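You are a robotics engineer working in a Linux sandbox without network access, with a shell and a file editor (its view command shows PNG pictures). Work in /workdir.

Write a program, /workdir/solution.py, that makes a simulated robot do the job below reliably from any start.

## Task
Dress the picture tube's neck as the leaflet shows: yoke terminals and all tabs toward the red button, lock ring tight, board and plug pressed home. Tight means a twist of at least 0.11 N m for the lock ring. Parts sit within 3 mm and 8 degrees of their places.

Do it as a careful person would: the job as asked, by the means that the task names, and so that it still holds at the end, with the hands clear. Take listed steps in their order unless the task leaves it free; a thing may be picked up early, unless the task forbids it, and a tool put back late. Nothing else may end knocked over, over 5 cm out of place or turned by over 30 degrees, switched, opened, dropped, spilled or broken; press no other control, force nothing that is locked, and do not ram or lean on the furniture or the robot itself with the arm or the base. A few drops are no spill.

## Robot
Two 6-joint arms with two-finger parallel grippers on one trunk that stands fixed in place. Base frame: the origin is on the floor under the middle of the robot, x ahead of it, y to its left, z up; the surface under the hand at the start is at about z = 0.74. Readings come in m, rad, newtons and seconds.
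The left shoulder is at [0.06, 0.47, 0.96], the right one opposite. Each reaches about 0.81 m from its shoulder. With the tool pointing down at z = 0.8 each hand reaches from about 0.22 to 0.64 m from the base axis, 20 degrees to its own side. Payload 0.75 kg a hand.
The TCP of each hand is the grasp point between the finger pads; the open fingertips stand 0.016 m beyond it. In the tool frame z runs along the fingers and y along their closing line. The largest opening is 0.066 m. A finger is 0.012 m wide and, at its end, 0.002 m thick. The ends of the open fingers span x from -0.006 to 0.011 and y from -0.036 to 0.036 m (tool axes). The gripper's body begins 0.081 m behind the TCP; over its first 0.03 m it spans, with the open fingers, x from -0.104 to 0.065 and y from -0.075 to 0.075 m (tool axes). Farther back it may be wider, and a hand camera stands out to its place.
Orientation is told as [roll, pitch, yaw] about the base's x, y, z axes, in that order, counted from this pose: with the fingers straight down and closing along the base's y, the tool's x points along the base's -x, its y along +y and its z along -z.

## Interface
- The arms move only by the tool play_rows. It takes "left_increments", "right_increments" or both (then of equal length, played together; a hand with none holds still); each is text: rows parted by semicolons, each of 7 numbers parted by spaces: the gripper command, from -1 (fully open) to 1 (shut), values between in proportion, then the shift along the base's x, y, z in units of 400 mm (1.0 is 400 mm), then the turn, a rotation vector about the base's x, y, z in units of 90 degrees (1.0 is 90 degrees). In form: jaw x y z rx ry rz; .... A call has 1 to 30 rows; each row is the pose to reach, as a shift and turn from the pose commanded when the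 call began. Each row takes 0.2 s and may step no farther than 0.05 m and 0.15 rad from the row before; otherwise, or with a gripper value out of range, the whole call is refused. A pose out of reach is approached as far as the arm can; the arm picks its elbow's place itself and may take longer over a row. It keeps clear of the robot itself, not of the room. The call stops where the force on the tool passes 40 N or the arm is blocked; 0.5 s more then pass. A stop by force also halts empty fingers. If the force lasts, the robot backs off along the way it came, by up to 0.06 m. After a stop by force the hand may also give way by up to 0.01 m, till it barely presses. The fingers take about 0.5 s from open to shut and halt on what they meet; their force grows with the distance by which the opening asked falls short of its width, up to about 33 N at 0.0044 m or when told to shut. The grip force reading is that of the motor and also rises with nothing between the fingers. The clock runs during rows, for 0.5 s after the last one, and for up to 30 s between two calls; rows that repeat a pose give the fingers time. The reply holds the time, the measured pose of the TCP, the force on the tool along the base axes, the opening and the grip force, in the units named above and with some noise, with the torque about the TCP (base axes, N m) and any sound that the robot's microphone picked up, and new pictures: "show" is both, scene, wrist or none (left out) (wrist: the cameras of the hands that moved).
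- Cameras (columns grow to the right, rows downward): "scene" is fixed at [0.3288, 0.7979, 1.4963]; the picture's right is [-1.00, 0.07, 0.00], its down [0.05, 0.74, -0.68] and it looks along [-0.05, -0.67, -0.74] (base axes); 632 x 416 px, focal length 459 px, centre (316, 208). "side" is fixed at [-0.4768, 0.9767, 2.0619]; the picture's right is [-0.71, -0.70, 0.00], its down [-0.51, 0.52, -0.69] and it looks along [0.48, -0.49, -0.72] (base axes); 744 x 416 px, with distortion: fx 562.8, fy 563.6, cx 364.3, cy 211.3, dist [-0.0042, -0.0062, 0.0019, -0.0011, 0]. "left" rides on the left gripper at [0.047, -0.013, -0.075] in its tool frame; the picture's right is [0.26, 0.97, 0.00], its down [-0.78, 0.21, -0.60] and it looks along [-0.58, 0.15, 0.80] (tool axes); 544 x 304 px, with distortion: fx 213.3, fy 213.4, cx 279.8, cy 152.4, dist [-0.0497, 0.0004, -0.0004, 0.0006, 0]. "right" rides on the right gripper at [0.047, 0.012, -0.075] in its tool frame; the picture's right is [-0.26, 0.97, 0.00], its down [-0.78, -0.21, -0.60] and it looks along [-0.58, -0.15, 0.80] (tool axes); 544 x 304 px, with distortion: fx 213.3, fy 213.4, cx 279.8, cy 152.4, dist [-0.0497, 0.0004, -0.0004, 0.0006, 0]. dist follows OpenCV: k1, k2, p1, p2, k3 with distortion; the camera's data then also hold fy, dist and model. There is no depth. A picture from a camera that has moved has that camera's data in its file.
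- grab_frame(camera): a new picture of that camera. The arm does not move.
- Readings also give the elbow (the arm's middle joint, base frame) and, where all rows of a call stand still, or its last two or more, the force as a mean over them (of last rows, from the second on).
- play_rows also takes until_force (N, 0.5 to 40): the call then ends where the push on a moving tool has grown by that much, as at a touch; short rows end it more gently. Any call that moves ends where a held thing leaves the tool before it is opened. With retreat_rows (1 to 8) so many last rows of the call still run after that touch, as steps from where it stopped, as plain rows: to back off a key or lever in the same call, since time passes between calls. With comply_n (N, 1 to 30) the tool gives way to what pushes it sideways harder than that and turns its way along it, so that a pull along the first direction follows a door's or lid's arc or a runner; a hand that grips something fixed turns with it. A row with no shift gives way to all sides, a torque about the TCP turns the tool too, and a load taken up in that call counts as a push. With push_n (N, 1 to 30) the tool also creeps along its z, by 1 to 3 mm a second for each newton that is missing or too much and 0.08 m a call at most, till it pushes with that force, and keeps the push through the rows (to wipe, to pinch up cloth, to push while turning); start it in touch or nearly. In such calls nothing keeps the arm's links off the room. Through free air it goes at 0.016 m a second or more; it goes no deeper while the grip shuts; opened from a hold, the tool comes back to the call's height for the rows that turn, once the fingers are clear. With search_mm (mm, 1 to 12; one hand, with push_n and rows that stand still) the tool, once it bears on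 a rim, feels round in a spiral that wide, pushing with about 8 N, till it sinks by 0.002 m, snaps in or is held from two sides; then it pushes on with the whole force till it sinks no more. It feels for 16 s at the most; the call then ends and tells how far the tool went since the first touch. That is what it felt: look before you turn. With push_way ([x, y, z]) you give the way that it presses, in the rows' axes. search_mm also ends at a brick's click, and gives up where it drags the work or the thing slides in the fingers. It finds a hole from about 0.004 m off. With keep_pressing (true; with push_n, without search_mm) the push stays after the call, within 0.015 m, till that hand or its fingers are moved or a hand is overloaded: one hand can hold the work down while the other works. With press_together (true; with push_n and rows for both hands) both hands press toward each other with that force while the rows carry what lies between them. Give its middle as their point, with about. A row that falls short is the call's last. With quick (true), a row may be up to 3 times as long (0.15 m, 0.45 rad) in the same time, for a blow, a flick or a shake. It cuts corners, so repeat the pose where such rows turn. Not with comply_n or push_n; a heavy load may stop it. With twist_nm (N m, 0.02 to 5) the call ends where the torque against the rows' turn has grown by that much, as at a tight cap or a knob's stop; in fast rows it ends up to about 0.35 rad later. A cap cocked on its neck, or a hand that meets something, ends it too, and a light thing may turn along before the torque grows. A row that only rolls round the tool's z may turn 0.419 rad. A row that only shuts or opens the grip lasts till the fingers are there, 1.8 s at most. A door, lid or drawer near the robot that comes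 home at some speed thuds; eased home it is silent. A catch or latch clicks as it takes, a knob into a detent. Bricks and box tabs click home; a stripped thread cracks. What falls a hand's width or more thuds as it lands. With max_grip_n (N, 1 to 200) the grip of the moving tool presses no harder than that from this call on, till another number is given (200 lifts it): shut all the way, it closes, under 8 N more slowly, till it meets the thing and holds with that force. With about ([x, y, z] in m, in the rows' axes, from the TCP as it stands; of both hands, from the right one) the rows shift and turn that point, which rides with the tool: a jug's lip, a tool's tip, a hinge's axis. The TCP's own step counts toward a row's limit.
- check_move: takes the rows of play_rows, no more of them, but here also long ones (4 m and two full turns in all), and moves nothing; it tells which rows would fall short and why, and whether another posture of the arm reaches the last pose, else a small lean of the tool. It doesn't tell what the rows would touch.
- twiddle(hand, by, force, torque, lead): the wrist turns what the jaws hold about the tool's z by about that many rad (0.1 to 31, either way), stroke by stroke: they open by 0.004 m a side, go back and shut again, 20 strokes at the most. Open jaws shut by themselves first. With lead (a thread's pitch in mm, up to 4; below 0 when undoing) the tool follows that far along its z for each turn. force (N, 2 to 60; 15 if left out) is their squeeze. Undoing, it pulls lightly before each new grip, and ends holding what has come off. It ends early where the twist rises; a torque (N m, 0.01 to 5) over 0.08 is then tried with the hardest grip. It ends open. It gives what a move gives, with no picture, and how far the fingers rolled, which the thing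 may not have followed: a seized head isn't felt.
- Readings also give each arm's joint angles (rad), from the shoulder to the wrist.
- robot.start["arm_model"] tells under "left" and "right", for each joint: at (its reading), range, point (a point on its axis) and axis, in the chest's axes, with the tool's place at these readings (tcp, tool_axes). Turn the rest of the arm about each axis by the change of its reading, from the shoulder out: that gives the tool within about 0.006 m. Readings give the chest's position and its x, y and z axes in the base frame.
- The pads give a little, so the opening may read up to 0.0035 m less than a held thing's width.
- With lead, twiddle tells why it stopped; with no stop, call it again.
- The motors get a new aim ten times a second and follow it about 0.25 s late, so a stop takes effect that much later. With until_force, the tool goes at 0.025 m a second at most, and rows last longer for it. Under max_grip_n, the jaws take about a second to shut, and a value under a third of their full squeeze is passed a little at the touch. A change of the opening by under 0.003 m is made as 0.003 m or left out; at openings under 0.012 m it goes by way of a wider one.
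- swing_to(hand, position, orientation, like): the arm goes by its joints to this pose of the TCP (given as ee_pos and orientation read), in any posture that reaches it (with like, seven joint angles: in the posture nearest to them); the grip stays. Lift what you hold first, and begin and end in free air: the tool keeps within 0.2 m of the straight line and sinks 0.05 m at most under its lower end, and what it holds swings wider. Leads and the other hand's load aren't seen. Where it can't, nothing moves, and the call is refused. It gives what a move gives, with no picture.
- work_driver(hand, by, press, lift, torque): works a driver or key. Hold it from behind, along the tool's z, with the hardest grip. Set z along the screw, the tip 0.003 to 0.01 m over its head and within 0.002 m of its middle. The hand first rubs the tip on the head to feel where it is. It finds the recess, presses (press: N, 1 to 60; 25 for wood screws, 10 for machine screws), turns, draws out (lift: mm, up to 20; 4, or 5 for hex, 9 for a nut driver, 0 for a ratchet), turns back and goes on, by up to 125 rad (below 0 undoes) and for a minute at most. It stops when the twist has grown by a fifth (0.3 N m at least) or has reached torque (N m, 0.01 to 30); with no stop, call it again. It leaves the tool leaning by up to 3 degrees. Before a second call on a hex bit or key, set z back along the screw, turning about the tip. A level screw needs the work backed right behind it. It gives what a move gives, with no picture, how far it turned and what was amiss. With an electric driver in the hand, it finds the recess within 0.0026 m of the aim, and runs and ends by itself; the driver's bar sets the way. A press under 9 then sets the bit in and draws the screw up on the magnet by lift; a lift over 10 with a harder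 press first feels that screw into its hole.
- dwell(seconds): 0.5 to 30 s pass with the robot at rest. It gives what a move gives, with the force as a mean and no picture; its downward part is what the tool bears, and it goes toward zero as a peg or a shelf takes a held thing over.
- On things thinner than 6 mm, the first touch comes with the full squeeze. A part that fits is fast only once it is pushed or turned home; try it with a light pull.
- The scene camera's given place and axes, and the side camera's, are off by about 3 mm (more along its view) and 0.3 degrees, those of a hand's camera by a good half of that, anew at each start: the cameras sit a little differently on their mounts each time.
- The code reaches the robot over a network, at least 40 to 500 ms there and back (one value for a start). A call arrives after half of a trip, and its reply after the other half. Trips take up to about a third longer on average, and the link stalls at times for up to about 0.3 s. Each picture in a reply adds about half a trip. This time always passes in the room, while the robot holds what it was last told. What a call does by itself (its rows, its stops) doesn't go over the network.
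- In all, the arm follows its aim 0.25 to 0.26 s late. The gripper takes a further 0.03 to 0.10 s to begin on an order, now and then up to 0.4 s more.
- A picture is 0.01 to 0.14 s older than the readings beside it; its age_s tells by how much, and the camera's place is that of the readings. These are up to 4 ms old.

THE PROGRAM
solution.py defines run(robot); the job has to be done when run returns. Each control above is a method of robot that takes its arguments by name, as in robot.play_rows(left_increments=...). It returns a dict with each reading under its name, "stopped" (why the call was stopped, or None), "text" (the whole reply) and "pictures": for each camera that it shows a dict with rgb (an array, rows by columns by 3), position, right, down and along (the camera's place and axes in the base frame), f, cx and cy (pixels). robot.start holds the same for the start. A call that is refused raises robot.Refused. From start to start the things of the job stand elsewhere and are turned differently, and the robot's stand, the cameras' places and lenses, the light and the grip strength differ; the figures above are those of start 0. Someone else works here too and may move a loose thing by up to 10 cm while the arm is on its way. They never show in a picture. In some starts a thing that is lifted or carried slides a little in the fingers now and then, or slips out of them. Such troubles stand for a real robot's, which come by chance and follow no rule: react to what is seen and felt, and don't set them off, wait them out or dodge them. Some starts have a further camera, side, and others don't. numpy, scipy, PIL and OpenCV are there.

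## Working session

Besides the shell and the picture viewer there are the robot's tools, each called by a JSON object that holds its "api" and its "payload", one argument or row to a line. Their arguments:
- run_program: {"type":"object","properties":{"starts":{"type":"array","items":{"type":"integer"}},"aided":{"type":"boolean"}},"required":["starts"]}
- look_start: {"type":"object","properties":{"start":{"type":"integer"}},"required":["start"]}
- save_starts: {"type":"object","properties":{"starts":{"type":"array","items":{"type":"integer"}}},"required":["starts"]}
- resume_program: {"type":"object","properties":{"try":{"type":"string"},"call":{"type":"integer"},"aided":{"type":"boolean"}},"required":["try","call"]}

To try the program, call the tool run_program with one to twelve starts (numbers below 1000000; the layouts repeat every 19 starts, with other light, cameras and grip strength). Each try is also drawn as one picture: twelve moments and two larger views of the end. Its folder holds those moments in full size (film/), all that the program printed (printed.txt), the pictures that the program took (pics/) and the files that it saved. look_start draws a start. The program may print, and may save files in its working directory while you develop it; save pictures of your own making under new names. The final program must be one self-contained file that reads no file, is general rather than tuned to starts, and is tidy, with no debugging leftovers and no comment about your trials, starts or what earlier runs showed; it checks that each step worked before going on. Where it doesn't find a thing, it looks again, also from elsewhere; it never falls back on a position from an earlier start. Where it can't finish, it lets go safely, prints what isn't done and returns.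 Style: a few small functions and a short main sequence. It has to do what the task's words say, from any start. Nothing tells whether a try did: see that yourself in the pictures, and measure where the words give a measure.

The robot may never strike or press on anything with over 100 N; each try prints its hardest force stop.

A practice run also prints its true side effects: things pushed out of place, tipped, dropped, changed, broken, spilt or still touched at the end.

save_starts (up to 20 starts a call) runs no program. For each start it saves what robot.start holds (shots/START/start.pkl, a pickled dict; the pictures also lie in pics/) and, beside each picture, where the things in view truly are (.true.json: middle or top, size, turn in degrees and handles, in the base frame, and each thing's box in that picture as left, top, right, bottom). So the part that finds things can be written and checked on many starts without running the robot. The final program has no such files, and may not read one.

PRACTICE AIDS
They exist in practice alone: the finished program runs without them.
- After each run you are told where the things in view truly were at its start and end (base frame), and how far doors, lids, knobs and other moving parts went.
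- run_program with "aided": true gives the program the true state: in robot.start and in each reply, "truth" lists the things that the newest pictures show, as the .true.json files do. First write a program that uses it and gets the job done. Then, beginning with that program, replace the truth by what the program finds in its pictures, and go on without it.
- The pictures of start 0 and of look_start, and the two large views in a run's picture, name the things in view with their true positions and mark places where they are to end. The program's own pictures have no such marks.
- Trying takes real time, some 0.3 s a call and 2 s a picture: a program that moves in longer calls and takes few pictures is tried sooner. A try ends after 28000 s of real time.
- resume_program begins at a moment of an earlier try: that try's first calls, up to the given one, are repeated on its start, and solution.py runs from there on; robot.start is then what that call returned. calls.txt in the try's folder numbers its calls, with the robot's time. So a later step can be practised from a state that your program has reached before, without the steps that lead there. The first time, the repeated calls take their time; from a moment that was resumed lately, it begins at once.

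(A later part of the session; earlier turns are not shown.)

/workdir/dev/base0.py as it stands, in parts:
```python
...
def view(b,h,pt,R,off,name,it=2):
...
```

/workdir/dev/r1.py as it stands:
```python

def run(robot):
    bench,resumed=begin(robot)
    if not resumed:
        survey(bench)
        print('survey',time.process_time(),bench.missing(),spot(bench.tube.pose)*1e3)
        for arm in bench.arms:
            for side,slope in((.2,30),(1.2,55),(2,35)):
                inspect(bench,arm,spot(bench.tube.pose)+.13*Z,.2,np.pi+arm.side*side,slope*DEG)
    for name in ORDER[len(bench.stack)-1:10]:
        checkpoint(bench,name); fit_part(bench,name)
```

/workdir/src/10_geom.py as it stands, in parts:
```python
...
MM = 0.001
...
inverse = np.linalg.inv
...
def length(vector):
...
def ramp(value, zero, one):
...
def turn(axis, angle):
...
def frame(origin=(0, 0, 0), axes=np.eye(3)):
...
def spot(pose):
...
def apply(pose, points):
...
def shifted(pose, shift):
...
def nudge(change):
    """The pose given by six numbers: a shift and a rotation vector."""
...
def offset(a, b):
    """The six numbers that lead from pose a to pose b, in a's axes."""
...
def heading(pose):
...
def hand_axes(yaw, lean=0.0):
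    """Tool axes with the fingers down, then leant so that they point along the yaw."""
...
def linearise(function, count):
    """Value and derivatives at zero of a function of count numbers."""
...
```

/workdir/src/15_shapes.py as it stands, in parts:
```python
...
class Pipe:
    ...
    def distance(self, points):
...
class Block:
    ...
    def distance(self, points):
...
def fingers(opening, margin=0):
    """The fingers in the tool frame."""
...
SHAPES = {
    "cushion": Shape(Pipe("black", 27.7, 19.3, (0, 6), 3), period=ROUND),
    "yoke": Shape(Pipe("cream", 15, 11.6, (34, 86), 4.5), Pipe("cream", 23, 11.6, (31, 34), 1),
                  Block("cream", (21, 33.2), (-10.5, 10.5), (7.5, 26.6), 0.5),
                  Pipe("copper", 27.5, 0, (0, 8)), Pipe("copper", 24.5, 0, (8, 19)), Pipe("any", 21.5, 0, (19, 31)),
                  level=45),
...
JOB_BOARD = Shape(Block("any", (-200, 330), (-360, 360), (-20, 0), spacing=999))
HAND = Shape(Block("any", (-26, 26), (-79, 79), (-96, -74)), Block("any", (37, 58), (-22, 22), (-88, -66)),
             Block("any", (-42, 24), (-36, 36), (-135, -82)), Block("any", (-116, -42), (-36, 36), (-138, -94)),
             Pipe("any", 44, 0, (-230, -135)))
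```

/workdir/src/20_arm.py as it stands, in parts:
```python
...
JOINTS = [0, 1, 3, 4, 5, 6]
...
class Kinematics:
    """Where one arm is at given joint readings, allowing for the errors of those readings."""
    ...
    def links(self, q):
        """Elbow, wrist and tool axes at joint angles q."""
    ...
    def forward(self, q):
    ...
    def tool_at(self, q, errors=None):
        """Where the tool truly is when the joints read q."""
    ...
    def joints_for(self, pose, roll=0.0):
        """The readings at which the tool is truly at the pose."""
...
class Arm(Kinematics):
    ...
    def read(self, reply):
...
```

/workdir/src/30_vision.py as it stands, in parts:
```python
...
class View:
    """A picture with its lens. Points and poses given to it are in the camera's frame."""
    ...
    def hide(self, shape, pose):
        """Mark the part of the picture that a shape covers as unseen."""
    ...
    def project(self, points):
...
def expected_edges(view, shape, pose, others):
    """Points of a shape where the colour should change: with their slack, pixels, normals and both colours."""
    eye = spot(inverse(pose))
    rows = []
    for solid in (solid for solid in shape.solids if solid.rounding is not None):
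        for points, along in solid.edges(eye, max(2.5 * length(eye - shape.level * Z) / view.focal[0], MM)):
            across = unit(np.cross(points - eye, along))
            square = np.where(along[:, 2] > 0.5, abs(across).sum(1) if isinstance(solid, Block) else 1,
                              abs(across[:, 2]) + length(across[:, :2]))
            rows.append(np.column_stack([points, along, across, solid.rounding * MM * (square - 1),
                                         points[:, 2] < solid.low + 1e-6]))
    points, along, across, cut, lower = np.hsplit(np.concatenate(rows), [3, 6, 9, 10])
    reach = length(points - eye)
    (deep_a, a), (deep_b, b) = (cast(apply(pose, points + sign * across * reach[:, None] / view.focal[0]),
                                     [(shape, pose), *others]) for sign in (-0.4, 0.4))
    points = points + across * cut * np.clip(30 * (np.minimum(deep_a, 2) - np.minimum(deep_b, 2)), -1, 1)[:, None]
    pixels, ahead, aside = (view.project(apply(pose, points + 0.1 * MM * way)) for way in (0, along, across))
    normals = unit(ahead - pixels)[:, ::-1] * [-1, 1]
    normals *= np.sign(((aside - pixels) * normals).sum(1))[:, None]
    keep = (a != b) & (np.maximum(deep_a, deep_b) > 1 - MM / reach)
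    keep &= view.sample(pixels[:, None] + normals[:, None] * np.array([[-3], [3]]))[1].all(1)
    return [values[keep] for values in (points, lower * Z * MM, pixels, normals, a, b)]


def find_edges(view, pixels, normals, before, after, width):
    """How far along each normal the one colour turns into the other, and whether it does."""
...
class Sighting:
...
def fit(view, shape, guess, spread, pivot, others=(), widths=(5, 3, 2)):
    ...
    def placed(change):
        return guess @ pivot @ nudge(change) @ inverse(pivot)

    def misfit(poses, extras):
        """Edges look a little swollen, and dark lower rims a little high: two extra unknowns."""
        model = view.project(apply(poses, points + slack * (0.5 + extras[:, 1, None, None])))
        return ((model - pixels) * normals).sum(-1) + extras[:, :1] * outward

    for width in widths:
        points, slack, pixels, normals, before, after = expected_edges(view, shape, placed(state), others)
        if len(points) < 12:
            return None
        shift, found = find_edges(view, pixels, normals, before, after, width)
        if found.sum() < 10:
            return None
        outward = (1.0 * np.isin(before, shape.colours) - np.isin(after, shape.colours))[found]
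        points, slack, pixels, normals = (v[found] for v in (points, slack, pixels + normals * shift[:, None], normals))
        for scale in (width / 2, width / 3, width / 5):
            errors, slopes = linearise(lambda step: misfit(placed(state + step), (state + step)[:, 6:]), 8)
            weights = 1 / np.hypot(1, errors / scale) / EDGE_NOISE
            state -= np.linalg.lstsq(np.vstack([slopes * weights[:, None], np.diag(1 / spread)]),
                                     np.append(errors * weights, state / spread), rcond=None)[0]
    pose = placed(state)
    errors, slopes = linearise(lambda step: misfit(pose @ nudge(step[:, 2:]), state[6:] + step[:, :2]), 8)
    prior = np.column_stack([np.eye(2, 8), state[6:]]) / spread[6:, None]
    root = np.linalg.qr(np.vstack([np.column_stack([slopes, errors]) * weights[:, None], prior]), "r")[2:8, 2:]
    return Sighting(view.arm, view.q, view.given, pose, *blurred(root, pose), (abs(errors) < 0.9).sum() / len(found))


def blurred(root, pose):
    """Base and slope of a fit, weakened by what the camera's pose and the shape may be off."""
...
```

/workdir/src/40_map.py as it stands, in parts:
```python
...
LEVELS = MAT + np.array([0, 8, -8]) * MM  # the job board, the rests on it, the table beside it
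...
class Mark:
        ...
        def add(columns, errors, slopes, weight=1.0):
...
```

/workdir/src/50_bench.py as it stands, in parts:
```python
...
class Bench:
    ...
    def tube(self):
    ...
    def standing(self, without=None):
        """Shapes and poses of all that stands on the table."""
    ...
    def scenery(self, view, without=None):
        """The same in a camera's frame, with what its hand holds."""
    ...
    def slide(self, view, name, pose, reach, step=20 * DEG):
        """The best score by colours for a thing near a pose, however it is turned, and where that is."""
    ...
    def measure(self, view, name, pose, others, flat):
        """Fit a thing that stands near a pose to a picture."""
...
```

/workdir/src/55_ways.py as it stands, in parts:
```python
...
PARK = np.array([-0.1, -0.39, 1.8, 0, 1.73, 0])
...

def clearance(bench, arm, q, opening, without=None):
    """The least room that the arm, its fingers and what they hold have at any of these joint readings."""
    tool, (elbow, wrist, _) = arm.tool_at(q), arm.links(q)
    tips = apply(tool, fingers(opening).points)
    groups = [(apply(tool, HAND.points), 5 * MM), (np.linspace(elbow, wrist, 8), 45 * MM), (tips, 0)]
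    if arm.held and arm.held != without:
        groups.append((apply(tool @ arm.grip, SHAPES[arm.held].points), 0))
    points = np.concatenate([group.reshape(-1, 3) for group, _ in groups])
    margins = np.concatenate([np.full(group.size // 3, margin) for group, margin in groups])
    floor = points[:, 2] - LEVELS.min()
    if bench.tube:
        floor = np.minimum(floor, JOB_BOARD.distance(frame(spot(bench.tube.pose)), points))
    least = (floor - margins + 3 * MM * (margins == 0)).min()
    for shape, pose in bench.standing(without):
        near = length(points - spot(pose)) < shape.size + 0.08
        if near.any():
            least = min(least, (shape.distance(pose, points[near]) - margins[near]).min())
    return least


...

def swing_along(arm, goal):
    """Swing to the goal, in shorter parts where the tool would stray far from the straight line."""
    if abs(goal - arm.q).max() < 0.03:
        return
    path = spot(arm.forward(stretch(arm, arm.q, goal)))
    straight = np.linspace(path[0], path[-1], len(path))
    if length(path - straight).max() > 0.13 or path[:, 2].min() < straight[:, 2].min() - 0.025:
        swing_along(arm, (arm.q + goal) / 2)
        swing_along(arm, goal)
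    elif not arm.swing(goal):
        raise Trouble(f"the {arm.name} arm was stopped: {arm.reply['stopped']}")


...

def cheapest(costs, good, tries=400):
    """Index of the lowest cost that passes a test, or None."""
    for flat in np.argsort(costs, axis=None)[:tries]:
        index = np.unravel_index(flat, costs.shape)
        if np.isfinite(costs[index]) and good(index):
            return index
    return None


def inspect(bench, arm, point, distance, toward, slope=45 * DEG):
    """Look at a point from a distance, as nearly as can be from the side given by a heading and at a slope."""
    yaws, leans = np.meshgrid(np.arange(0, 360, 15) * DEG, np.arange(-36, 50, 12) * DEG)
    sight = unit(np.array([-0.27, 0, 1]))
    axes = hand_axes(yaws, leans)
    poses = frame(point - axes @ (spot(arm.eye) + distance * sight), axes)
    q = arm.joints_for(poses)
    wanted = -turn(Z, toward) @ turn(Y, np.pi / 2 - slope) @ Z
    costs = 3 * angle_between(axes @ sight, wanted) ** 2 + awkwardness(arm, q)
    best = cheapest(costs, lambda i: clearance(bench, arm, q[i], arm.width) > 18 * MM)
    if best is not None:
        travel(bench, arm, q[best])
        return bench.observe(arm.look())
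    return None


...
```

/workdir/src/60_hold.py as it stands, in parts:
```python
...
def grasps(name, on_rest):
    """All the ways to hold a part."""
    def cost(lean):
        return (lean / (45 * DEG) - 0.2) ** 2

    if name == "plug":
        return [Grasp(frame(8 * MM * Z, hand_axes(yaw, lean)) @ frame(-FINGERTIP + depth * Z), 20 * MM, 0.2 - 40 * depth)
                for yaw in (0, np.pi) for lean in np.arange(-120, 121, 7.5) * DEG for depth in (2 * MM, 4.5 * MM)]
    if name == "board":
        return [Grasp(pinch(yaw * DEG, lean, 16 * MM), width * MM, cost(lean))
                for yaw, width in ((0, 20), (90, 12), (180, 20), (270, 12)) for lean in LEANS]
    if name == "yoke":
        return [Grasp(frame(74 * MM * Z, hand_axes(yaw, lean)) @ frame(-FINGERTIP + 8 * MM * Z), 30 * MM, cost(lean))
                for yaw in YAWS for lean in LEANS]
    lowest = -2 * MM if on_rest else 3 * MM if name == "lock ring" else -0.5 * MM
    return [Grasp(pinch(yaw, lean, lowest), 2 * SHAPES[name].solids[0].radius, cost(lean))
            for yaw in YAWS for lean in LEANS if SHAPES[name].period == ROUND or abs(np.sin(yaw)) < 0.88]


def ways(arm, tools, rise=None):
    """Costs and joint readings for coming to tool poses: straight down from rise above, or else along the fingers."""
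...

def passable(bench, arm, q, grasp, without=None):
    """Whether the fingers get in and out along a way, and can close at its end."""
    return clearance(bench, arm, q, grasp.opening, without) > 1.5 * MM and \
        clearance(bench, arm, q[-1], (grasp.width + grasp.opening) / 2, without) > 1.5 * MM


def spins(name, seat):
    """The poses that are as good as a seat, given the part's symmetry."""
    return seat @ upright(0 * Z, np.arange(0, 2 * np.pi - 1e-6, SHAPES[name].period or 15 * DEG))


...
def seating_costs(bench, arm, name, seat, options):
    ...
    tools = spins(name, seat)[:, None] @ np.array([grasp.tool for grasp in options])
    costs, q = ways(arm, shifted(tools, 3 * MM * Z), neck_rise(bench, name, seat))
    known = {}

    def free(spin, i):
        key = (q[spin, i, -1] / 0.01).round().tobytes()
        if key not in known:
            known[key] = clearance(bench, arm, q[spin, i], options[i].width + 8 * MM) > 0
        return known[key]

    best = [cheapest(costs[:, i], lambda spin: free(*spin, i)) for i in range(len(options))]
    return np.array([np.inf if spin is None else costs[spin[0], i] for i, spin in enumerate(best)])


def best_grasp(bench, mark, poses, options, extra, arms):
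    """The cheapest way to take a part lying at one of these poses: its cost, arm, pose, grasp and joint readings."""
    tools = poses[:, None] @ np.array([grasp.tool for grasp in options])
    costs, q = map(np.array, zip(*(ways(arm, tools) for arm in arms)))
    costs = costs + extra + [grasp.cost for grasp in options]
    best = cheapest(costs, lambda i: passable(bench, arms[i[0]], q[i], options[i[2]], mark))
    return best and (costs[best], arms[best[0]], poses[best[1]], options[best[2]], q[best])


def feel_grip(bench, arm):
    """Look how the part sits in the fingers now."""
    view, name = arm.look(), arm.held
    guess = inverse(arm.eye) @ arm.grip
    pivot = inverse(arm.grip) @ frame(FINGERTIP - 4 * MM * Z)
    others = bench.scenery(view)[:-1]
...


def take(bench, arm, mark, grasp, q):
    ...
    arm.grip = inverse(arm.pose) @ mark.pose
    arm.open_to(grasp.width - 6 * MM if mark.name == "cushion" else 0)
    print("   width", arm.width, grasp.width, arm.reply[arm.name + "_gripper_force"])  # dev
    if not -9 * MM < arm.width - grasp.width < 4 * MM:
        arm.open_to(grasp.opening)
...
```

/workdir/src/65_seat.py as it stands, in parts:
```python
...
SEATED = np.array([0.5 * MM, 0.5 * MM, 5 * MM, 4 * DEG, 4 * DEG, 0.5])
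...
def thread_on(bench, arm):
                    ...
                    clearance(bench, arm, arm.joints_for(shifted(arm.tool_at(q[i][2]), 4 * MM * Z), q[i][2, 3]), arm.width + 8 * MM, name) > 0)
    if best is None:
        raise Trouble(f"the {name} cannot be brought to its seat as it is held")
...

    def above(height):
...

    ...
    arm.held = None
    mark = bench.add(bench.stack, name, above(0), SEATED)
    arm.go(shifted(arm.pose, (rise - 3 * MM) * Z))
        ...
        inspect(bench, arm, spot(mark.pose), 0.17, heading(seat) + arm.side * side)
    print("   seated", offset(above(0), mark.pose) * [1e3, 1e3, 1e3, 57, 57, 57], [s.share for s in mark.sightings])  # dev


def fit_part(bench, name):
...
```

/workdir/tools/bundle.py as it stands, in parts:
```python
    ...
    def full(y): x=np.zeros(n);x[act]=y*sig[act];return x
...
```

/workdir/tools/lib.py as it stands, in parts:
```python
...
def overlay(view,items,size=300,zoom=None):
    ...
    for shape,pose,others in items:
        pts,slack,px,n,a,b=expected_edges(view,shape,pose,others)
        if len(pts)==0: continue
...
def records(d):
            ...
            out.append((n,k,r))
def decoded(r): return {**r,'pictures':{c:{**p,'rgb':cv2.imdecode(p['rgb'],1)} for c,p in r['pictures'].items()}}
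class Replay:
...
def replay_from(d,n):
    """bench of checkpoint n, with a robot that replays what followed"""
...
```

View /workdir/v/a.png

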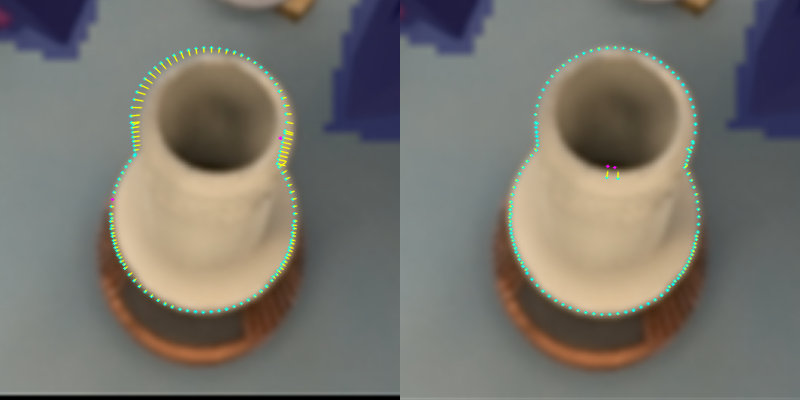

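```bash
cd /workdir/tools; python3 - <<'E'
from lib import *
b=replay_from('014_start0',84); arm=b.arms[0]
try: fit_part(b,'yoke')
except Trouble as e: print(e)
b2=replay_from('014_start0',84); m=[m for m in b2.loose if m.name=='yoke'][0]
R=b.robot.R; view=View(decoded(R[-1][2])['pictures']['left'],arm); view.hide(fingers(arm.width,2),inverse(arm.eye))
o=b2.scenery(view,m)
for dz in (0,1,2):
  s=b.measure(view,'yoke',shifted(m.pose,dz*MM*X),o,False); print(s and s.share)
  if s:
    pts,sl,px,n,a,bb=expected_edges(view,m.shape,s.pose,o); sh,ok=find_edges(view,px,n,a,bb,2); print(len(pts),ok.sum(),(abs(sh)<.9).sum(),sh.round(1)[::3])
print(b.slide(view,'yoke',m.pose,8*MM))
E
```

```text
yoke left cost 0.0004938271604938274 lean 8.00000000048857 True [ 0.3   0.45  1.73 -0.16  1.03  2.28] 1.354078969 136.5
the yoke is not where it was
0.5299145299145299
119 119 98 [ 0.5  0.7  0.5  0.7  0.4  0.1  1.   0.4  0.5  0.3  0.4 -1.  -0.5  1.   0.8  1.   0.6  0.6  0.5  0.7  0.6  0.8  0.8  0.6  0.6  0.4  0.9  0.9  0.9  0.7  0.9  0.7  0.6  1.   0.8  0.9  0.7  0.6  1.   1.1]
None
None
(np.float64(0.6183028627402295), array([[-0.02, -1.  , -0.03,  0.47],
       [ 1.  , -0.02,  0.01,  0.37],
       [-0.01, -0.03,  1.  ,  0.75],
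       [ 0.  ,  0.  ,  0.  ,  1.  ]]))
```

```bash
cd /workdir/tools; cat > q1.py <<'E'
from lib import *
src=open('/workdir/src/30_vision.py').read().replace("    pose = placed(state)\n","        print(width,len(found),found.sum(),(abs(errors)<.9).sum(),state*[1e3,1e3,1e3,57,57,57,1,1],collections.Counter(zip(before.tolist(),after.tolist())))\n    pose = placed(state)\n")
import lib,collections; lib.collections=collections; exec(src,lib.__dict__)
b=replay_from('014_start0',84); arm=b.arms[0]
try: fit_part(b,'yoke')
except Trouble as e: print(e)
E
python3 q1.py 2>&1 | tail -22
```

```text
yoke left cost 0.0004938271604938274 lean 8.00000000048857 True [ 0.3   0.45  1.73 -0.16  1.03  2.28] 1.416550935 136.5
5 92 89 77 [ 0.2   0.26  0.82  0.8   0.59 -0.    0.19  0.08] Counter({('grey', 'any'): 54, ('any', 'grey'): 38})
3 92 87 81 [ 0.22  0.32  0.77  0.94  0.52 -0.08  0.18  0.06] Counter({('grey', 'any'): 54, ('any', 'grey'): 38})
2 92 85 82 [ 0.37  0.14  1.03  0.8   0.42 -0.01  0.16 -0.01] Counter({('grey', 'any'): 54, ('any', 'grey'): 38})
5 120 119 118 [-0.56  0.26  0.56  1.1   1.68 -0.47 -0.05 -0.06] Counter({('cream', 'any'): 75, ('cream', 'copper'): 38, ('any', 'cream'): 7})
3 126 121 117 [-0.8   0.69 -0.8   0.57  1.47  8.28  0.03  0.19] Counter({('cream', 'any'): 70, ('cream', 'copper'): 43, ('any', 'cream'): 13})
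2 122 121 87 [-1.22  1.45 -2.92  0.24  1.31 -3.4   0.05  0.04] Counter({('cream', 'any'): 72, ('cream', 'copper'): 41, ('any', 'cream'): 9})
the yoke is not where it was
```

```bash
cd /workdir; python3 - <<'E'
p='src/30_vision.py'; s=open(p).read()
s=s.replace('''    """Points of a shape where the colour should change: with their slack, pixels, normals and both colours."""''',
'''    """Points of a shape where the colour should change. With each: whether it is on a lower rim, whether on a
    round solid, its pixel, the edge's normal there, and the colours before and after."""''')
s=s.replace('''                                         points[:, 2] < solid.low + 1e-6]))
    points, along, across, cut, lower = np.hsplit(np.concatenate(rows), [3, 6, 9, 10])''','''                                         points[:, 2] < solid.low + 1e-6, np.full(len(points), isinstance(solid, Pipe))]))
    points, along, across, cut, lower, circular = np.hsplit(np.concatenate(rows), [3, 6, 9, 10, 11])''')
s=s.replace("(points, lower * Z * MM, pixels, normals, a, b)","(points, lower, circular, pixels, normals, a, b)")
s=s.replace('''        model = view.project(apply(poses, points + slack * (0.5 + extras[:, 1, None, None])))
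''','''        local = np.where(circular, points @ turn(Z, heading(inverse(pose) @ poses)), points)
        model = view.project(apply(poses, local + lower * MM * Z * (0.5 + extras[:, 1, None, None])))
''')
s=s.replace('''        points, slack, pixels, normals, before, after = expected_edges(view, shape, placed(state), others)
''','''        pose = placed(state)
        points, lower, circular, pixels, normals, before, after = expected_edges(view, shape, pose, others)
''')
s=s.replace('''        points, slack, pixels, normals = (v[found] for v in (points, slack, pixels + normals * shift[:, None], normals))
''','''        pixels = pixels + normals * shift[:, None]
        points, lower, circular, pixels, normals = (v[found] for v in (points, lower, circular, pixels, normals))
''')
s=s.replace('''    pose = placed(state)
    errors, slopes = linearise(lambda step: misfit(pose @ nudge(step[:, 2:]), state[6:] + step[:, :2]), 8)''','''    best = placed(state)
    errors, slopes = linearise(lambda step: misfit(best @ nudge(step[:, 2:]), state[6:] + step[:, :2]), 8)''')
s=s.replace("view.given, pose, *blurred(root, pose),","view.given, best, *blurred(root, best),")
open(p,'w').write(s)
p='tools/lib.py'; s=open(p).read().replace("pts,slack,px,n,a,b=","pts,_,_,px,n,a,b="); open(p,'w').write(s)

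p='src/55_ways.py'; s=open(p).read()
a=s.index("def clearance("); b=s.index("def swing_along(")
s=s[:a]+'''def clearance(bench, arm, q, opening=None, without=None):
    """The least room that the arm has at any of these joint readings; with an opening, its fingers and load as well."""
    tool, (elbow, wrist, _) = arm.tool_at(q), arm.links(q)
    groups = [(apply(tool, HAND.points), 2 * MM), (np.linspace(elbow, wrist, 8), 42 * MM)]
    if opening is not None:
        groups.append((apply(tool, fingers(opening).points), 0))
        if arm.held and arm.held != without:
            groups.append((apply(tool @ arm.grip, SHAPES[arm.held].points), 0))
    points = np.concatenate([group.reshape(-1, 3) for group, _ in groups])
    margins = np.concatenate([np.full(group.size // 3, margin) for group, margin in groups])
    floor = points[:, 2] - LEVELS.min()
    if bench.tube:
        floor = np.minimum(floor, JOB_BOARD.distance(frame(spot(bench.tube.pose)), points))
    least = (floor - margins + 3 * MM * (margins == 0)).min()
    for shape, pose in bench.standing(without):
        near = length(points - spot(pose)) < shape.size + 0.08
        if near.any():
            least = min(least, (shape.distance(pose, points[near]) - margins[near]).min())
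    return least


def stretch(a, b):
    """Joint readings, close together, from a to b."""
    return np.linspace(a, b, 3 + int(abs(b - a) @ SWEEP / 0.02))


def route(bench, arm, goal):
    """Joint readings by way of which the arm gets to its goal with room to spare, or None."""
    @functools.cache
    def room(q):
        return clearance(bench, arm, np.array(q), arm.width)

    def detours(q):
        lifted = arm.joints_for(shifted(arm.tool_at(q), np.outer([0.04, 0.08, 0.14], Z)), q[3])
        options = [*lifted, *(q + DETOURS), np.r_[q[0], PARK[1:3], q[3:]], PARK]
        return [q] + [option for option in options if arm.room(option) > 0 and room(tuple(option)) > 25 * MM]

    @functools.cache
    def clear(a, b):
        path = stretch(np.array(a), np.array(b))
        near_end = min(room(a), room(b), 26 * MM) - 4 * MM
        return clearance(bench, arm, path[1:-1], arm.width) > near_end and \\
            (len(path) < 10 or clearance(bench, arm, path[4:-4], arm.width) > 18 * MM)

    routes = [np.array([arm.q, a, b, goal]) for a, b in itertools.product(detours(arm.q), detours(goal))]
    for stops in sorted(routes, key=lambda stops: (abs(np.diff(stops, axis=0)) @ SWEEP).sum()):
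        if all(clear(*map(tuple, stops[i:i + 2])) for i in (0, 2, 1)):
            return stops[1:]
    return None


'''+s[b:]
s=s.replace("stretch(arm, arm.q, goal)","stretch(arm.q, goal)")
s=s.replace('''

def clearance(''','''SWEEP = np.array([0.6, 0.6, 0.5, 0.2, 0.2, 0.12])  # about how far the hand moves for a radian of each joint
DETOURS = np.array([[swivel, -rise, -bend, 0, 0, 0] for swivel in (0, -0.15, 0.15)
                    for rise, bend in ((0.15, 0), (0.3, 0), (0.5, 0), (0.3, -0.2), (0.1, 0.2))])


def clearance(''',1).replace("0)]\n\nSWEEP","0)]\nSWEEP")
a=s.index("def cheapest("); b=s.index("def inspect(")
s=s[:a]+'''def cheapest(costs, surcharge, tries=400):
    """Index and amount of the lowest cost, counting a surcharge that is dear to work out. The index may be None."""
    best, least = None, np.inf
    for flat in np.argsort(costs, axis=None)[:tries]:
        index = np.unravel_index(flat, costs.shape)
        if costs[index] >= least - 0.05:
            break
        if (total := costs[index] + surcharge(index)) < least:
            best, least = index, total
    return best, least


def unless(good):
    return 0.0 if good else np.inf


def tightness(bench, arm, q, opening, without=None, least=MM):
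    """A cost for joint readings that bring the hand close to things, endless where it or the fingers touch them."""
    if clearance(bench, arm, q, opening, without) < least:
        return np.inf
    room = clearance(bench, arm, q, None, without)
    return 2 * ramp(room, 25 * MM, 3 * MM) ** 2 + unless(room > 3 * MM)


'''+s[b:]
s=s.replace("best = cheapest(costs, lambda i: clearance(bench, arm, q[i], arm.width) > 18 * MM)","best, _ = cheapest(costs, lambda i: unless(clearance(bench, arm, q[i], arm.width) > 20 * MM))")
open(p,'w').write(s)

p='src/60_hold.py'; s=open(p).read()
s=s.replace("lowest = -2 * MM if on_rest","lowest = -5 * MM if on_rest")
a=s.index("def passable("); b=s.index("def spins(")
s=s[:a]+s[b:]
a=s.index("    known = {}"); b=s.index("def feel_grip(")
s=s[:a]+'''    known = {}

    def surcharge(spin, i):
        key = (q[spin, i, -1] / 0.01).round().tobytes()
        if key not in known:
            known[key] = tightness(bench, arm, q[spin, i], options[i].width + 8 * MM, least=0)
        return known[key]

    return np.array([cheapest(costs[:, i], lambda spin: surcharge(*spin, i))[1] for i in range(len(options))])


def best_grasp(bench, mark, poses, options, extra, arms):
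    """The cheapest way to take a part lying at one of these poses: its cost, arm, pose, grasp and joint readings."""
    def surcharge(index):
        arm, grasp = arms[index[0]], options[index[2]]
        closing = clearance(bench, arm, q[index][-1], (grasp.width + grasp.opening) / 2, mark)
        return tightness(bench, arm, q[index], grasp.opening, mark) if closing > MM else np.inf

    tools = poses[:, None] @ np.array([grasp.tool for grasp in options])
    costs, q = map(np.array, zip(*(ways(arm, tools) for arm in arms)))
    best, cost = cheapest(costs + extra + [grasp.cost for grasp in options], surcharge)
    return best and (cost, arms[best[0]], poses[best[1]], options[best[2]], q[best])


'''+s[b:]
s=s.replace("shifted(tools, 3 * MM * Z)","shifted(tools, 6 * MM * Z)").replace("grasp.width - 6 * MM","grasp.width - 8 * MM").replace("if not -9 * MM","if not -10 * MM")
open(p,'w').write(s)
p='src/65_seat.py'; s=open(p).read()
a=s.index("    costs, q = ways("); b=s.index("    if best is None")
s=s[:a]+'''    costs, q = ways(arm, shifted(spins(name, seat), 6 * MM * Z) @ inverse(arm.grip), rise - 6 * MM)
    best, _ = cheapest(costs, lambda i: tightness(bench, arm, q[i], arm.width + 8 * MM, name, -2 * MM))
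'''+s[b:]
s=s.replace("    mark = bench.add(bench.stack, name, above(0), SEATED)","    seat = above(0)\n    mark = bench.add(bench.stack, name, seat, SEATED)").replace('offset(above(0), mark.pose)','offset(seat, mark.pose)')
open(p,'w').write(s)
E
tools/build.sh dev/rec.py dev/r1.py; echo "014_start4 98" > dev/resume.txt
```

```text
1320 solution.py
```

{"api": "resume_program", "payload": {
  "try": "014_start4",
  "call": 98
}}

```text
start 4: the program crashed; ended at 264 s after 79 calls; force stops 0; side effects: pt yoke is still touched; pt ring1 is still touched; picture: runs/015_start4/film.png
truly, at the start (base frame, m): rubber cushion middle [0.285, 0.36, 0.759], turned -90.0 degrees; deflection yoke middle [0.426, 0.416, 0.791], turned 31.0 degrees; magnet ring middle [0.365, -0.11, 0.758], turned -90.0 degrees; magnet ring middle [0.29, 0.44, 0.758], turned 90.0 degrees; spacer ring middle [0.37, 0.515, 0.757], turned -90.0 degrees; magnet ring middle [0.28, -0.035, 0.758], turned -90.0 degrees; magnet ring middle [0.28, 0.515, 0.758], turned -90.0 degrees; spacer ring middle [0.285, 0.04, 0.757], turned -90.0 degrees; magnet ring middle [0.29, -0.11, 0.758], turned 90.0 degrees; magnet ring middle [0.365, -0.035, 0.758], turned -90.0 degrees; lock ring middle [0.37, 0.04, 0.754], turned -90.0 degrees; neck board middle [0.437, 0.005, 0.76], turned 132.0 degrees; spark gap plug middle [0.38, -0.143, 0.754], turned -82.0 degrees; picture tube middle [0.375, 0.2, 0.841], turned -90.0 degrees; tube job board middle [0.44, 0.2, 0.752], turned -90.0 degrees; tube leaflet middle [0.601, 0.2, 0.881], turned -90.0 degrees
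truly, at the end (base frame, m): rubber cushion middle [0.376, 0.2, 0.821], turned 105.0 degrees; deflection yoke middle [0.373, 0.2, 0.867], turned -91.0 degrees; magnet ring middle [0.365, -0.11, 0.758], turned -90.0 degrees; magnet ring middle [0.383, 0.184, 0.93], turned -132.0 degrees; spacer ring middle [0.37, 0.515, 0.757], turned -90.0 degrees; magnet ring middle [0.28, -0.035, 0.758], turned -90.0 degrees; magnet ring middle [0.28, 0.515, 0.758], turned -90.0 degrees; spacer ring middle [0.285, 0.04, 0.757], turned -90.0 degrees; magnet ring middle [0.29, -0.11, 0.758], turned 90.0 degrees; magnet ring middle [0.365, -0.035, 0.758], turned -90.0 degrees; lock ring middle [0.37, 0.04, 0.754], turned -90.0 degrees; neck board middle [0.437, 0.005, 0.76], turned 132.0 degrees; spark gap plug middle [0.38, -0.143, 0.754], turned -82.0 degrees; picture tube middle [0.375, 0.2, 0.841], turned -90.0 degrees; tube job board middle [0.44, 0.2, 0.752], turned -90.0 degrees; tube leaflet middle [0.601, 0.2, 0.881], turned -90.0 degrees
.0000000000974 True [-0.14  0.41  2.28  0.36  0.93 -2.85] 11.778139966 195.5
   mark [ 0.08  0.1   0.15  0.55 -0.31 -0.49] True 0.7584269662921348
   mark [ 0.07  0.06 -0.01  0.01 -0.07 -0.96] True 0.755868544600939
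   width 0.045 0.0454 29.1
   grip (np.float64(0.86), array([-1.34,  0.39, -0.95, -2.27, -2.43,  2.91])) 0.045
   grip (np.float64(0.78), array([ 1.12,  0.06, -0.44, -0.9 ,  1.16, -1.16])) 0.045
   grip (np.float64(0.76), array([-0.09, -0.02, -0.05, -0.11,  0.03, -0.11])) 0.045
   miss [-1.93  0.28 -0.11 -0.17  0.07 -0.11]
   grip (np.float64(0.77), array([-0.03, -0.03, -0.01,  0.06, -0.08,  0.12])) 0.045
   miss [-1.92  0.28 -0.09 -0.24  0.12 -0.24]
   grip (np.float64(0.74), array([-0.06, -0.02,  0.11,  0.01,  0.03, -0.13])) 0.045
   miss [-1.97  0.22 -0.14 -0.16  0.15 -0.14]
   grip (np.float64(0.75), array([ 0.03, -0.04, -0.06, -0.03,  0.05,  0.01])) 0.045
   miss [-1.92  0.29 -0.1  -0.15  0.08 -0.13]
   grip (np.float64(0.7), array([-0.24,  0.08,  0.99,  1.57,  3.13,  1.41])) 0.045
   miss [-2.06 -0.4   0.18  2.59 -1.52 -2.25]
   grip (np.float64(0.7), array([-0.  , -0.18, -0.15,  0.44,  0.11,  0.44])) 0.045
   miss [-1.45  0.07  0.06  0.11  0.3  -0.73]
   grip (np.float64(0.69), array([-0.  ,  0.01, -0.05, -0.16, -0.06,  0.02])) 0.045
   miss [-1.09  0.18  0.63 -0.16  0.1   0.1 ]
   grip (np.float64(0.67), array([-0.01, -0.03, -0.01, -0.16,  0.01, -0.27])) 0.045
   miss [-1.21  0.19  0.66 -0.13  0.11  0.41]
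   grip (np.float64(0.61), array([-0.12, -0.04, -0.22, -0.5 ,  1.73,  0.67])) 0.045
   in [-2.19  1.94  8.21  0.62 -0.96 -0.67] [-3.0, 0.9, 9.1]
   grip None 0.0313
Traceback (most recent call last):
  File "solution.py", line 1320, in run
    checkpoint(bench,name); fit_part(bench,name)
                            ~~~~~~~~^^^^^^^^^^^^
  File "solution.py", line 1270, in fit_part
    thread_on(bench, arm)
    ~~~~~~~~~^^^^^^^^^^^^
  File "solution.py", line 1248, in thread_on
    print("   down", offset(end, feel_grip(bench, arm)) * [1e3, 1e3, 1e3, 57, 57, 57], tips, arm.reply[arm.name + "_force"])  # dev
                                 ~~~~~~~~~^^^^^^^^^^^^
  File "solution.py", line 1169, in feel_grip
    raise Trouble(f"the {name} is not seen in the fingers")
<run_path>.Trouble: the red ring is not seen in the fingers
```

```bash
cd /workdir; head -30 runs/015_start4/printed.txt; ls runs/015_start4/pics/*.png | wc -l; python3 tools/mont.py 4 1.7 r 130,50,410,290 $(ls runs/015_start4/pics/*.png | tail -21 | sed -n '1p;3p;4p;6p;7p;10p;11p;15p;16p;19p;20p;21p')
```

```text
== checkpoint 98 yoke cpu 1
yoke left cost 0.0004938271604938274 lean 8.00000000048857 True [ 0.1   0.25  2.07  0.13  0.72 -1.05] 2.744291328 140.6
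   mark [ 0.04 -0.07  3.97  0.74 -0.17 -0.33] False 1.0
   mark [ 0.28  0.08  3.77  0.67 -0.42 -0.33] False 0.958041958041958
   width 0.0288 0.03 28.9
   grip (np.float64(0.89), array([ 2.39,  0.53, -0.66, -0.59, -3.63,  0.45])) 0.0288
   grip (np.float64(0.97), array([ 0.01,  0.18, -0.2 ,  0.26,  0.16,  0.06])) 0.0288
   grip (np.float64(0.97), array([-0.04,  0.1 , -0.21, -0.03, -0.07,  0.09])) 0.0288
   miss [-1.32  0.25  0.38  0.06  0.01 -0.09]
   grip (np.float64(0.97), array([ 0.09,  0.04, -0.11, -0.01, -0.08,  0.04])) 0.0288
   miss [-1.4   0.33  0.42  0.08 -0.07 -0.12]
   grip (np.float64(0.98), array([ 0.09,  0.04, -0.05,  0.  , -0.01,  0.03])) 0.0288
   miss [-1.42  0.38  0.53  0.08 -0.09 -0.15]
   grip (np.float64(0.98), array([ 0.11,  0.06, -0.07,  0.05, -0.06,  0.03])) 0.0288
   miss [-1.43  0.39  0.56  0.03 -0.15 -0.19]
   grip (np.float64(0.95), array([-1.36,  0.08, -0.09, -0.44, -1.76,  0.2 ])) 0.0288
   down [ 0.85  1.72  4.98  0.66 -1.42 -0.2 ] 0.06448529094908594 [3.7, -2.2, 5.1]
   seated [ 0.  0.  0. -0. -0.  0.] []
== checkpoint 132 red ring cpu 8
red ring left cost 0.6076211634731806 lean 32.0000000000974 True [-0.14  0.41  2.28  0.36  0.93 -2.85] 11.778139966 195.5
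   mark [ 0.08  0.1   0.15  0.55 -0.31 -0.49] True 0.7584269662921348
   mark [ 0.07  0.06 -0.01  0.01 -0.07 -0.96] True 0.755868544600939
   width 0.045 0.0454 29.1
   grip (np.float64(0.86), array([-1.34,  0.39, -0.95, -2.27, -2.43,  2.91])) 0.045
   grip (np.float64(0.78), array([ 1.12,  0.06, -0.44, -0.9 ,  1.16, -1.16])) 0.045
   grip (np.float64(0.76), array([-0.09, -0.02, -0.05, -0.11,  0.03, -0.11])) 0.045
   miss [-1.93  0.28 -0.11 -0.17  0.07 -0.11]
   grip (np.float64(0.77), array([-0.03, -0.03, -0.01,  0.06, -0.08,  0.12])) 0.045
   miss [-1.92  0.28 -0.09 -0.24  0.12 -0.24]
   grip (np.float64(0.74), array([-0.06, -0.02,  0.11,  0.01,  0.03, -0.13])) 0.045
25
```

View /workdir/v/a.png

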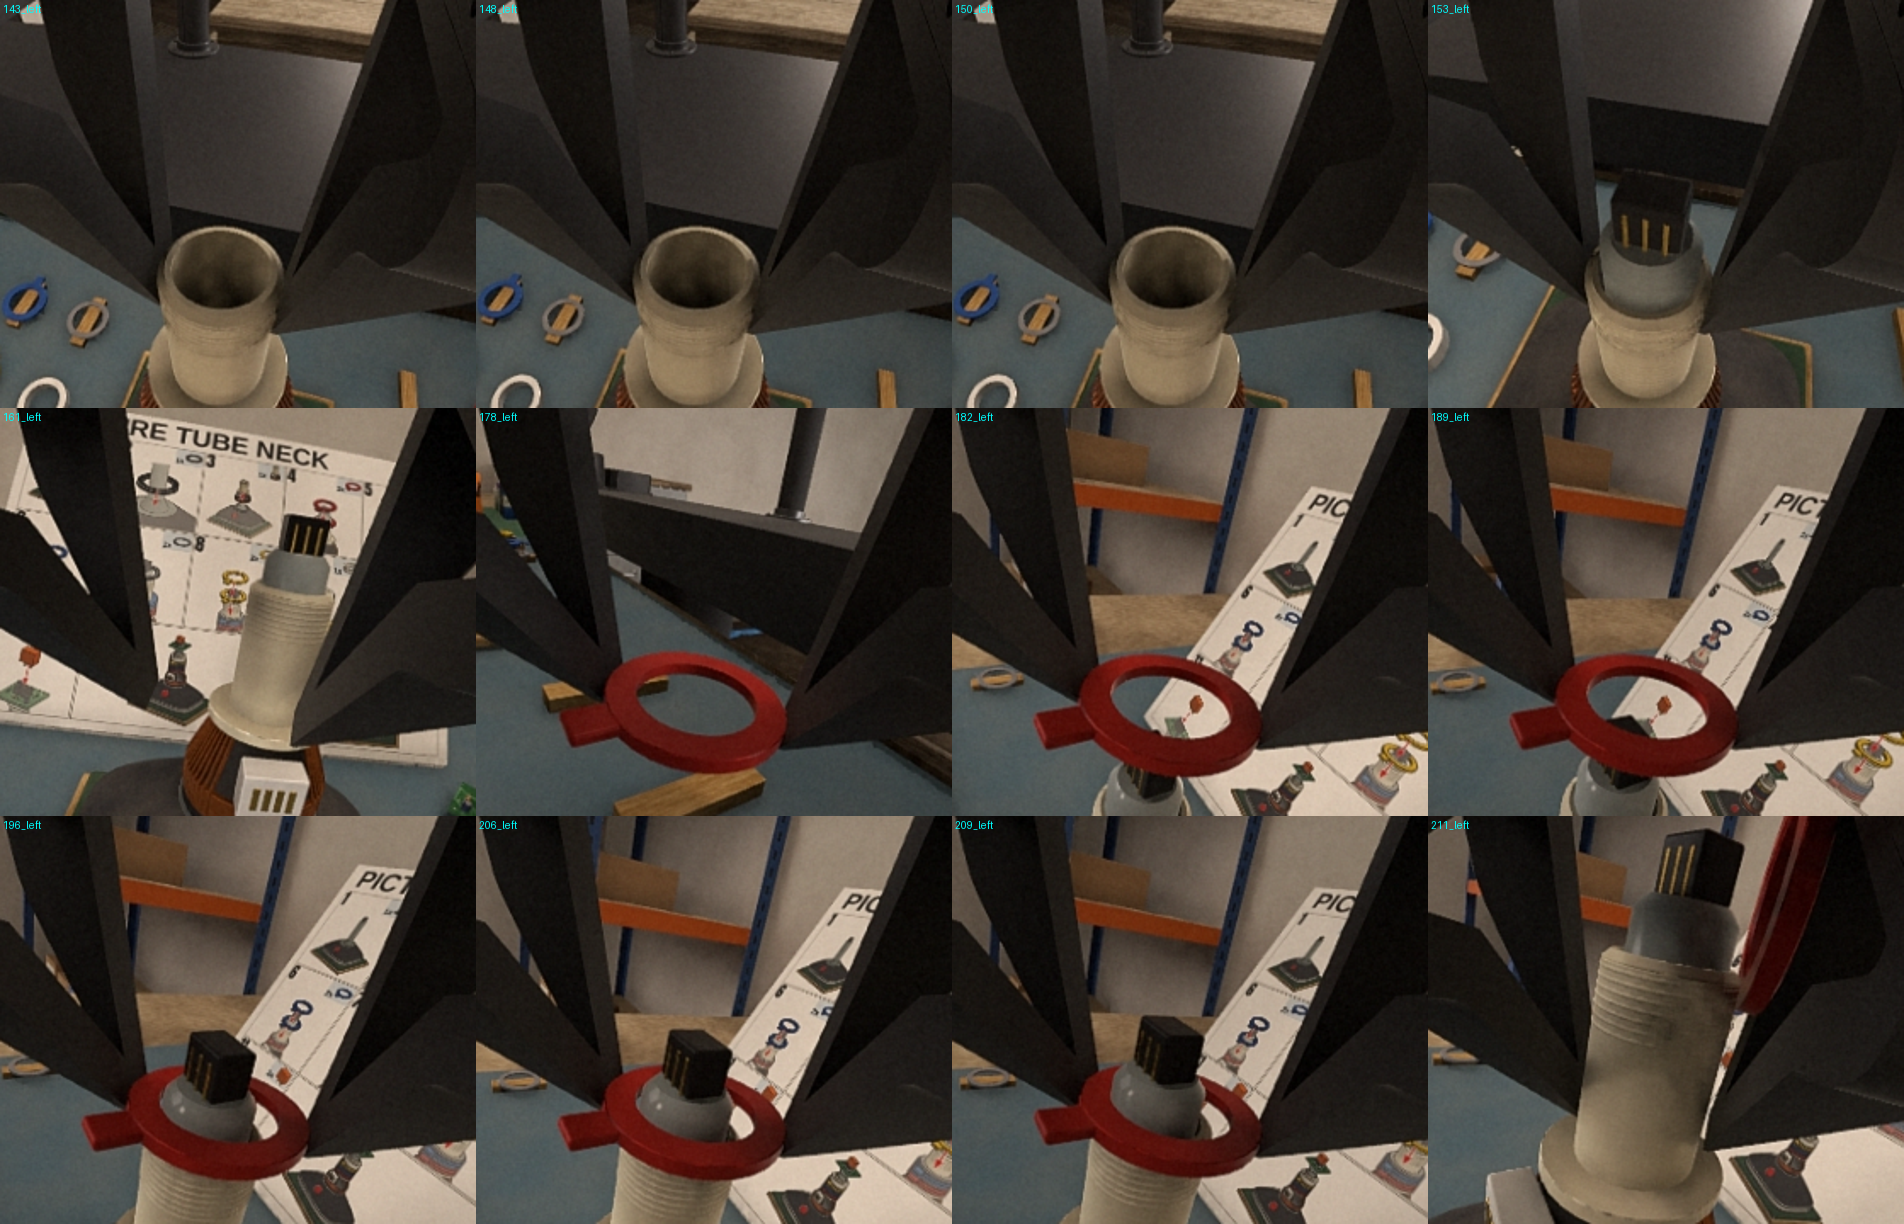

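```bash
cd /workdir/tools; python3 - <<'E'
from lib import *
for d in ('014_start4','015_start4'):
    R=records(d); 
    if d=='014_start4': K={n:Kinematics(R[0][2],n) for n in('left','right')}; print(R[0][2]['arm_model']['left'])
    last=None
    for i,(n,k,r) in enumerate(R):
        if 'left_joint angles' in r: last=r
        if n=='grab_frame' and k['camera']=='left' and (i%2 or d=='014_start4'):
            p=r['pictures']['left']; q=np.array(last['left_joint angles'])[JOINTS]; F=K['left'].forward(q)
            G=frame(p['position'],np.column_stack([p['right'],p['down'],p['along']])); M=inverse(F)@G
            E=frame(last['left_ee_pos'],Rotation.from_euler('xyz',last['left_orientation']).as_matrix()@hand_axes(0))
            print(i,q,last['left_joint angles'][2],spot(M)*1e3,offset(F,E)*1e3,spot(inverse(E)@G)*1e3)
E
```

```text
{'at': [0.45082, -0.41504, 0.0, 1.81462, -0.00105, 1.75947, 0.44715], 'range': [[-3.05433, 3.05433], [-1.81514, 1.22173], [0.0, 0.0], [0.03491, 3.10669], [-3.05433, 3.05433], [-1.8326, 2.19911], [-3.05433, 3.05433]], 'point': [[0.06, 0.47, -0.048], [0.06, 0.47, 0.0], [0.06, 0.47, 0.0], [0.0002, 0.499, 0.2985], [0.1776, 0.4131, 0.3326], [0.2663, 0.3702, 0.3496], [0.2647, 0.3711, 0.2449]], 'axis': [[0.0, 0.0, -1.0], [0.4356, 0.9001, 0.0], [0.0, 0.0, 0.0], [0.4356, 0.9001, 0.0], [-0.887, 0.4293, -0.1703], [0.4355, 0.9002, 0.0011], [0.0154, -0.0086, 0.9998]], 'slides': [False, False, False, False, False, False, False], 'tcp': [0.2633, 0.3719, 0.1499], 'tool_axes': [[-0.9999, 0.0025, 0.0146], [0.0026, 1.0, 0.0086], [-0.0146, 0.0086, -0.9999]]}
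5 [ 0.15 -0.05  1.91  0.05  1.63  0.14] 0.0 [ 46.04 -12.92 -75.57] [-0.04  0.01  0.23 -0.75 -0.29 -1.41] [ 46.08 -12.81 -75.83]
7 [ 0.32  0.08  1.71 -0.21  1.51 -0.87] 0.0 [ 46.52 -12.05 -75.85] [-0.22 -0.31  0.07  0.86  0.61 -0.9 ] [ 46.8  -11.75 -75.87]
9 [ 0.45 -0.12  1.95  0.24  1.44  1.07] 0.0 [ 46.83 -13.31 -75.76] [ 0.08  0.01  0.02  1.15  0.61 -1.66] [ 46.81 -13.32 -75.73]
11 [0.64 0.38 1.33 0.02 1.85 0.07] 0.0 [ 46.3  -12.28 -76.2 ] [ 0.07 -0.27 -0.01  0.44  0.03 -0.05] [ 46.24 -12.04 -76.18]
13 [ 0.53  0.19  1.55 -0.12  1.39 -1.59] 0.0 [ 47.49 -11.96 -75.53] [-0.14 -0.15  0.12  1.34 -0.53 -1.03] [ 47.6  -11.87 -75.66]
15 [ 0.89  0.26  1.45 -0.03  1.42 -0.2 ] 0.0 [ 46.37 -11.89 -75.85] [-0.05  0.05 -0.19  1.45 -1.14 -3.19] [ 46.37 -11.9  -75.69]
17 [0.88 0.2  1.54 0.13 1.47 0.99] 0.0 [ 46.05 -13.12 -75.62] [-0.22 -0.38  0.12 -1.41 -1.67 -1.53] [ 46.16 -12.56 -75.83]
19 [ 1.1   0.43  1.2  -0.02  1.5   0.87] 0.0 [ 45.89 -12.75 -75.78] [ 0.3  -0.11  0.12 -1.3   0.46 -1.52] [ 45.65 -12.47 -75.9 ]
39 [ 1.19 -0.29  2.48 -1.13  0.69  1.67] 0.0 [ 46.17 -12.2  -74.69] [-0.35  0.26 -0.1  -0.83 -1.9  -0.63] [ 46.39 -12.37 -74.68]
41 [ 0.45 -0.08  1.97  0.34  0.99 -1.05] 0.0 [ 46.44 -12.06 -75.65] [-0.17 -0.69 -0.16  1.38  0.69  0.79] [ 46.66 -11.52 -75.44]
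43 [ 0.26  0.31  1.57  0.57  1.45 -2.  ] 0.0 [ 47.31 -11.54 -75.53] [-0.19 -0.41  0.27  1.95 -1.39 -0.33] [ 47.4  -11.26 -75.84]
56 [-0.1   0.33  2.31  0.62  1.03 -2.67] 0.0 [ 47.13 -11.33 -75.46] [-0.17  0.2  -0.18 -0.59  0.14  0.14] [ 47.3  -11.49 -75.28]
58 [-0.02  0.4   2.29  0.63  0.98 -2.74] 0.0 [ 47.35 -11.81 -75.44] [-0.48 -0.35  0.32  2.9  -1.99 -1.37] [ 47.69 -11.61 -75.82]
67 [-0.04  0.34  2.28  0.59  1.06 -2.69] 0.0 [ 46.97 -11.52 -76.22] [-0.14  0.04 -0.44 -1.3  -1.88 -2.15] [ 46.99 -11.35 -75.89]
71 [ 0.97  0.51  1.32 -0.55  1.76  2.25] 0.0 [ 47.49 -13.4  -75.56] [ 0.3   0.21 -0.13 -0.88 -1.07 -1.67] [ 47.13 -13.47 -75.49]
76 [ 0.97  0.52  1.33 -0.56  1.74  2.26] 0.0 [ 47.16 -13.73 -75.18] [-0.11  0.07  0.14 -0.18 -1.06 -0.33] [ 47.19 -13.76 -75.37]
82 [ 0.97  0.52  1.33 -0.55  1.74  2.26] 0.0 [ 46.98 -13.22 -75.31] [-0.05  0.17  0.23 -2.82 -1.2  -1.68] [ 46.96 -13.1  -75.63]
90 [ 0.97  0.52  1.34 -0.55  1.74  2.26] 0.0 [ 47.14 -13.28 -76.08] [ 0.27 -0.05 -0.55  2.37 -1.41 -0.16] [ 46.76 -13.4  -75.56]
92 [ 0.98  0.68  1.47 -0.55  1.48  2.41] 0.0 [ 47.2  -13.32 -75.42] [ 0.11  0.1  -0.03 -1.72 -1.34 -1.12] [ 47.   -13.24 -75.47]
98 [ 0.76 -0.01  2.22 -0.22  0.53  0.33] 0.0 [ 46.46 -12.83 -75.15] [-0.08 -0.67 -0.37  1.28 -0.66 -0.66] [ 46.5  -12.23 -74.8 ]
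19 [ 0.71  0.23  1.39  0.01  1.57 -2.47] 0.0 [ 48.57 -12.59 -75.67] [ 0.26 -0.33 -0.66  0.64  0.23 -1.16] [ 48.34 -12.25 -74.99]
23 [ 0.71  0.23  1.41  0.02  1.56 -2.47] 0.0 [ 48.19 -12.49 -76.31] [ 0.05 -0.24 -0.55 -1.46 -1.75 -2.73] [ 48.04 -12.02 -75.87]
25 [ 0.71  0.23  1.41  0.02  1.56 -2.47] 0.0 [ 48.29 -12.5  -76.42] [ 0.05 -0.24 -0.55 -1.46 -1.75 -2.73] [ 48.14 -12.02 -75.97]
39 [-0.18  0.33  2.21  0.3   1.09 -2.81] 0.0 [ 47.71 -12.04 -75.74] [-0.01 -0.36 -0.13 -1.32  0.8  -1.51] [ 47.8  -11.51 -75.58]
43 [-0.15  0.37  2.25  0.33  1.   -2.83] 0.0 [ 47.44 -11.64 -75.88] [-0.23  0.15  0.02 -1.47 -1.28 -0.71] [ 47.58 -11.65 -75.98]
49 [-0.16  0.31  2.23  0.31  1.09 -2.8 ] 0.0 [ 47.09 -11.56 -76.12] [-0.03  0.39 -0.22 -0.21  0.29 -0.38] [ 47.15 -11.92 -75.88]
57 [ 0.98  0.25  1.71 -0.6   1.26  1.93] 0.0 [ 46.29 -13.4  -74.98] [-0.37 -0.01  0.28 -0.58 -1.56 -0.76] [ 46.55 -13.31 -75.34]
59 [ 0.98  0.25  1.71 -0.6   1.26  1.93] 0.0 [ 46.29 -13.4  -74.98] [-0.37 -0.01  0.28 -0.58 -1.56 -0.76] [ 46.55 -13.31 -75.34]
65 [ 0.98  0.29  1.76 -0.62  1.19  1.98] 0.0 [ 46.39 -13.69 -75.27] [-0.15 -0.2   0.06  1.92 -0.56 -0.66] [ 46.5  -13.61 -75.33]
69 [ 1.    0.32  1.73 -0.65  1.24  2.04] 0.0 [ 46.64 -13.19 -75.26] [-0.23  0.04 -0.16  0.11 -1.1   1.08] [ 46.77 -13.28 -75.16]
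75 [ 1.    0.32  1.72 -0.65  1.26  2.04] 0.0 [ 46.58 -13.65 -75.76] [ 0.32 -0.15 -0.46  1.25  1.07 -0.21] [ 46.34 -13.58 -75.23]
77 [ 1.    0.33  1.73 -0.67  1.24  2.05] 0.0 [ 46.98 -13.15 -75.34] [ 0.05  0.09  0.17 -0.31 -2.37 -0.02] [ 46.76 -13.22 -75.62]
79 [ 1.01  0.39  1.79 -0.72  1.16  2.15] 0.0 [ 46.2  -13.4  -75.46] [-0.4  -0.49 -0.35  0.69 -0.56 -0.85] [ 46.57 -12.93 -75.13]
```

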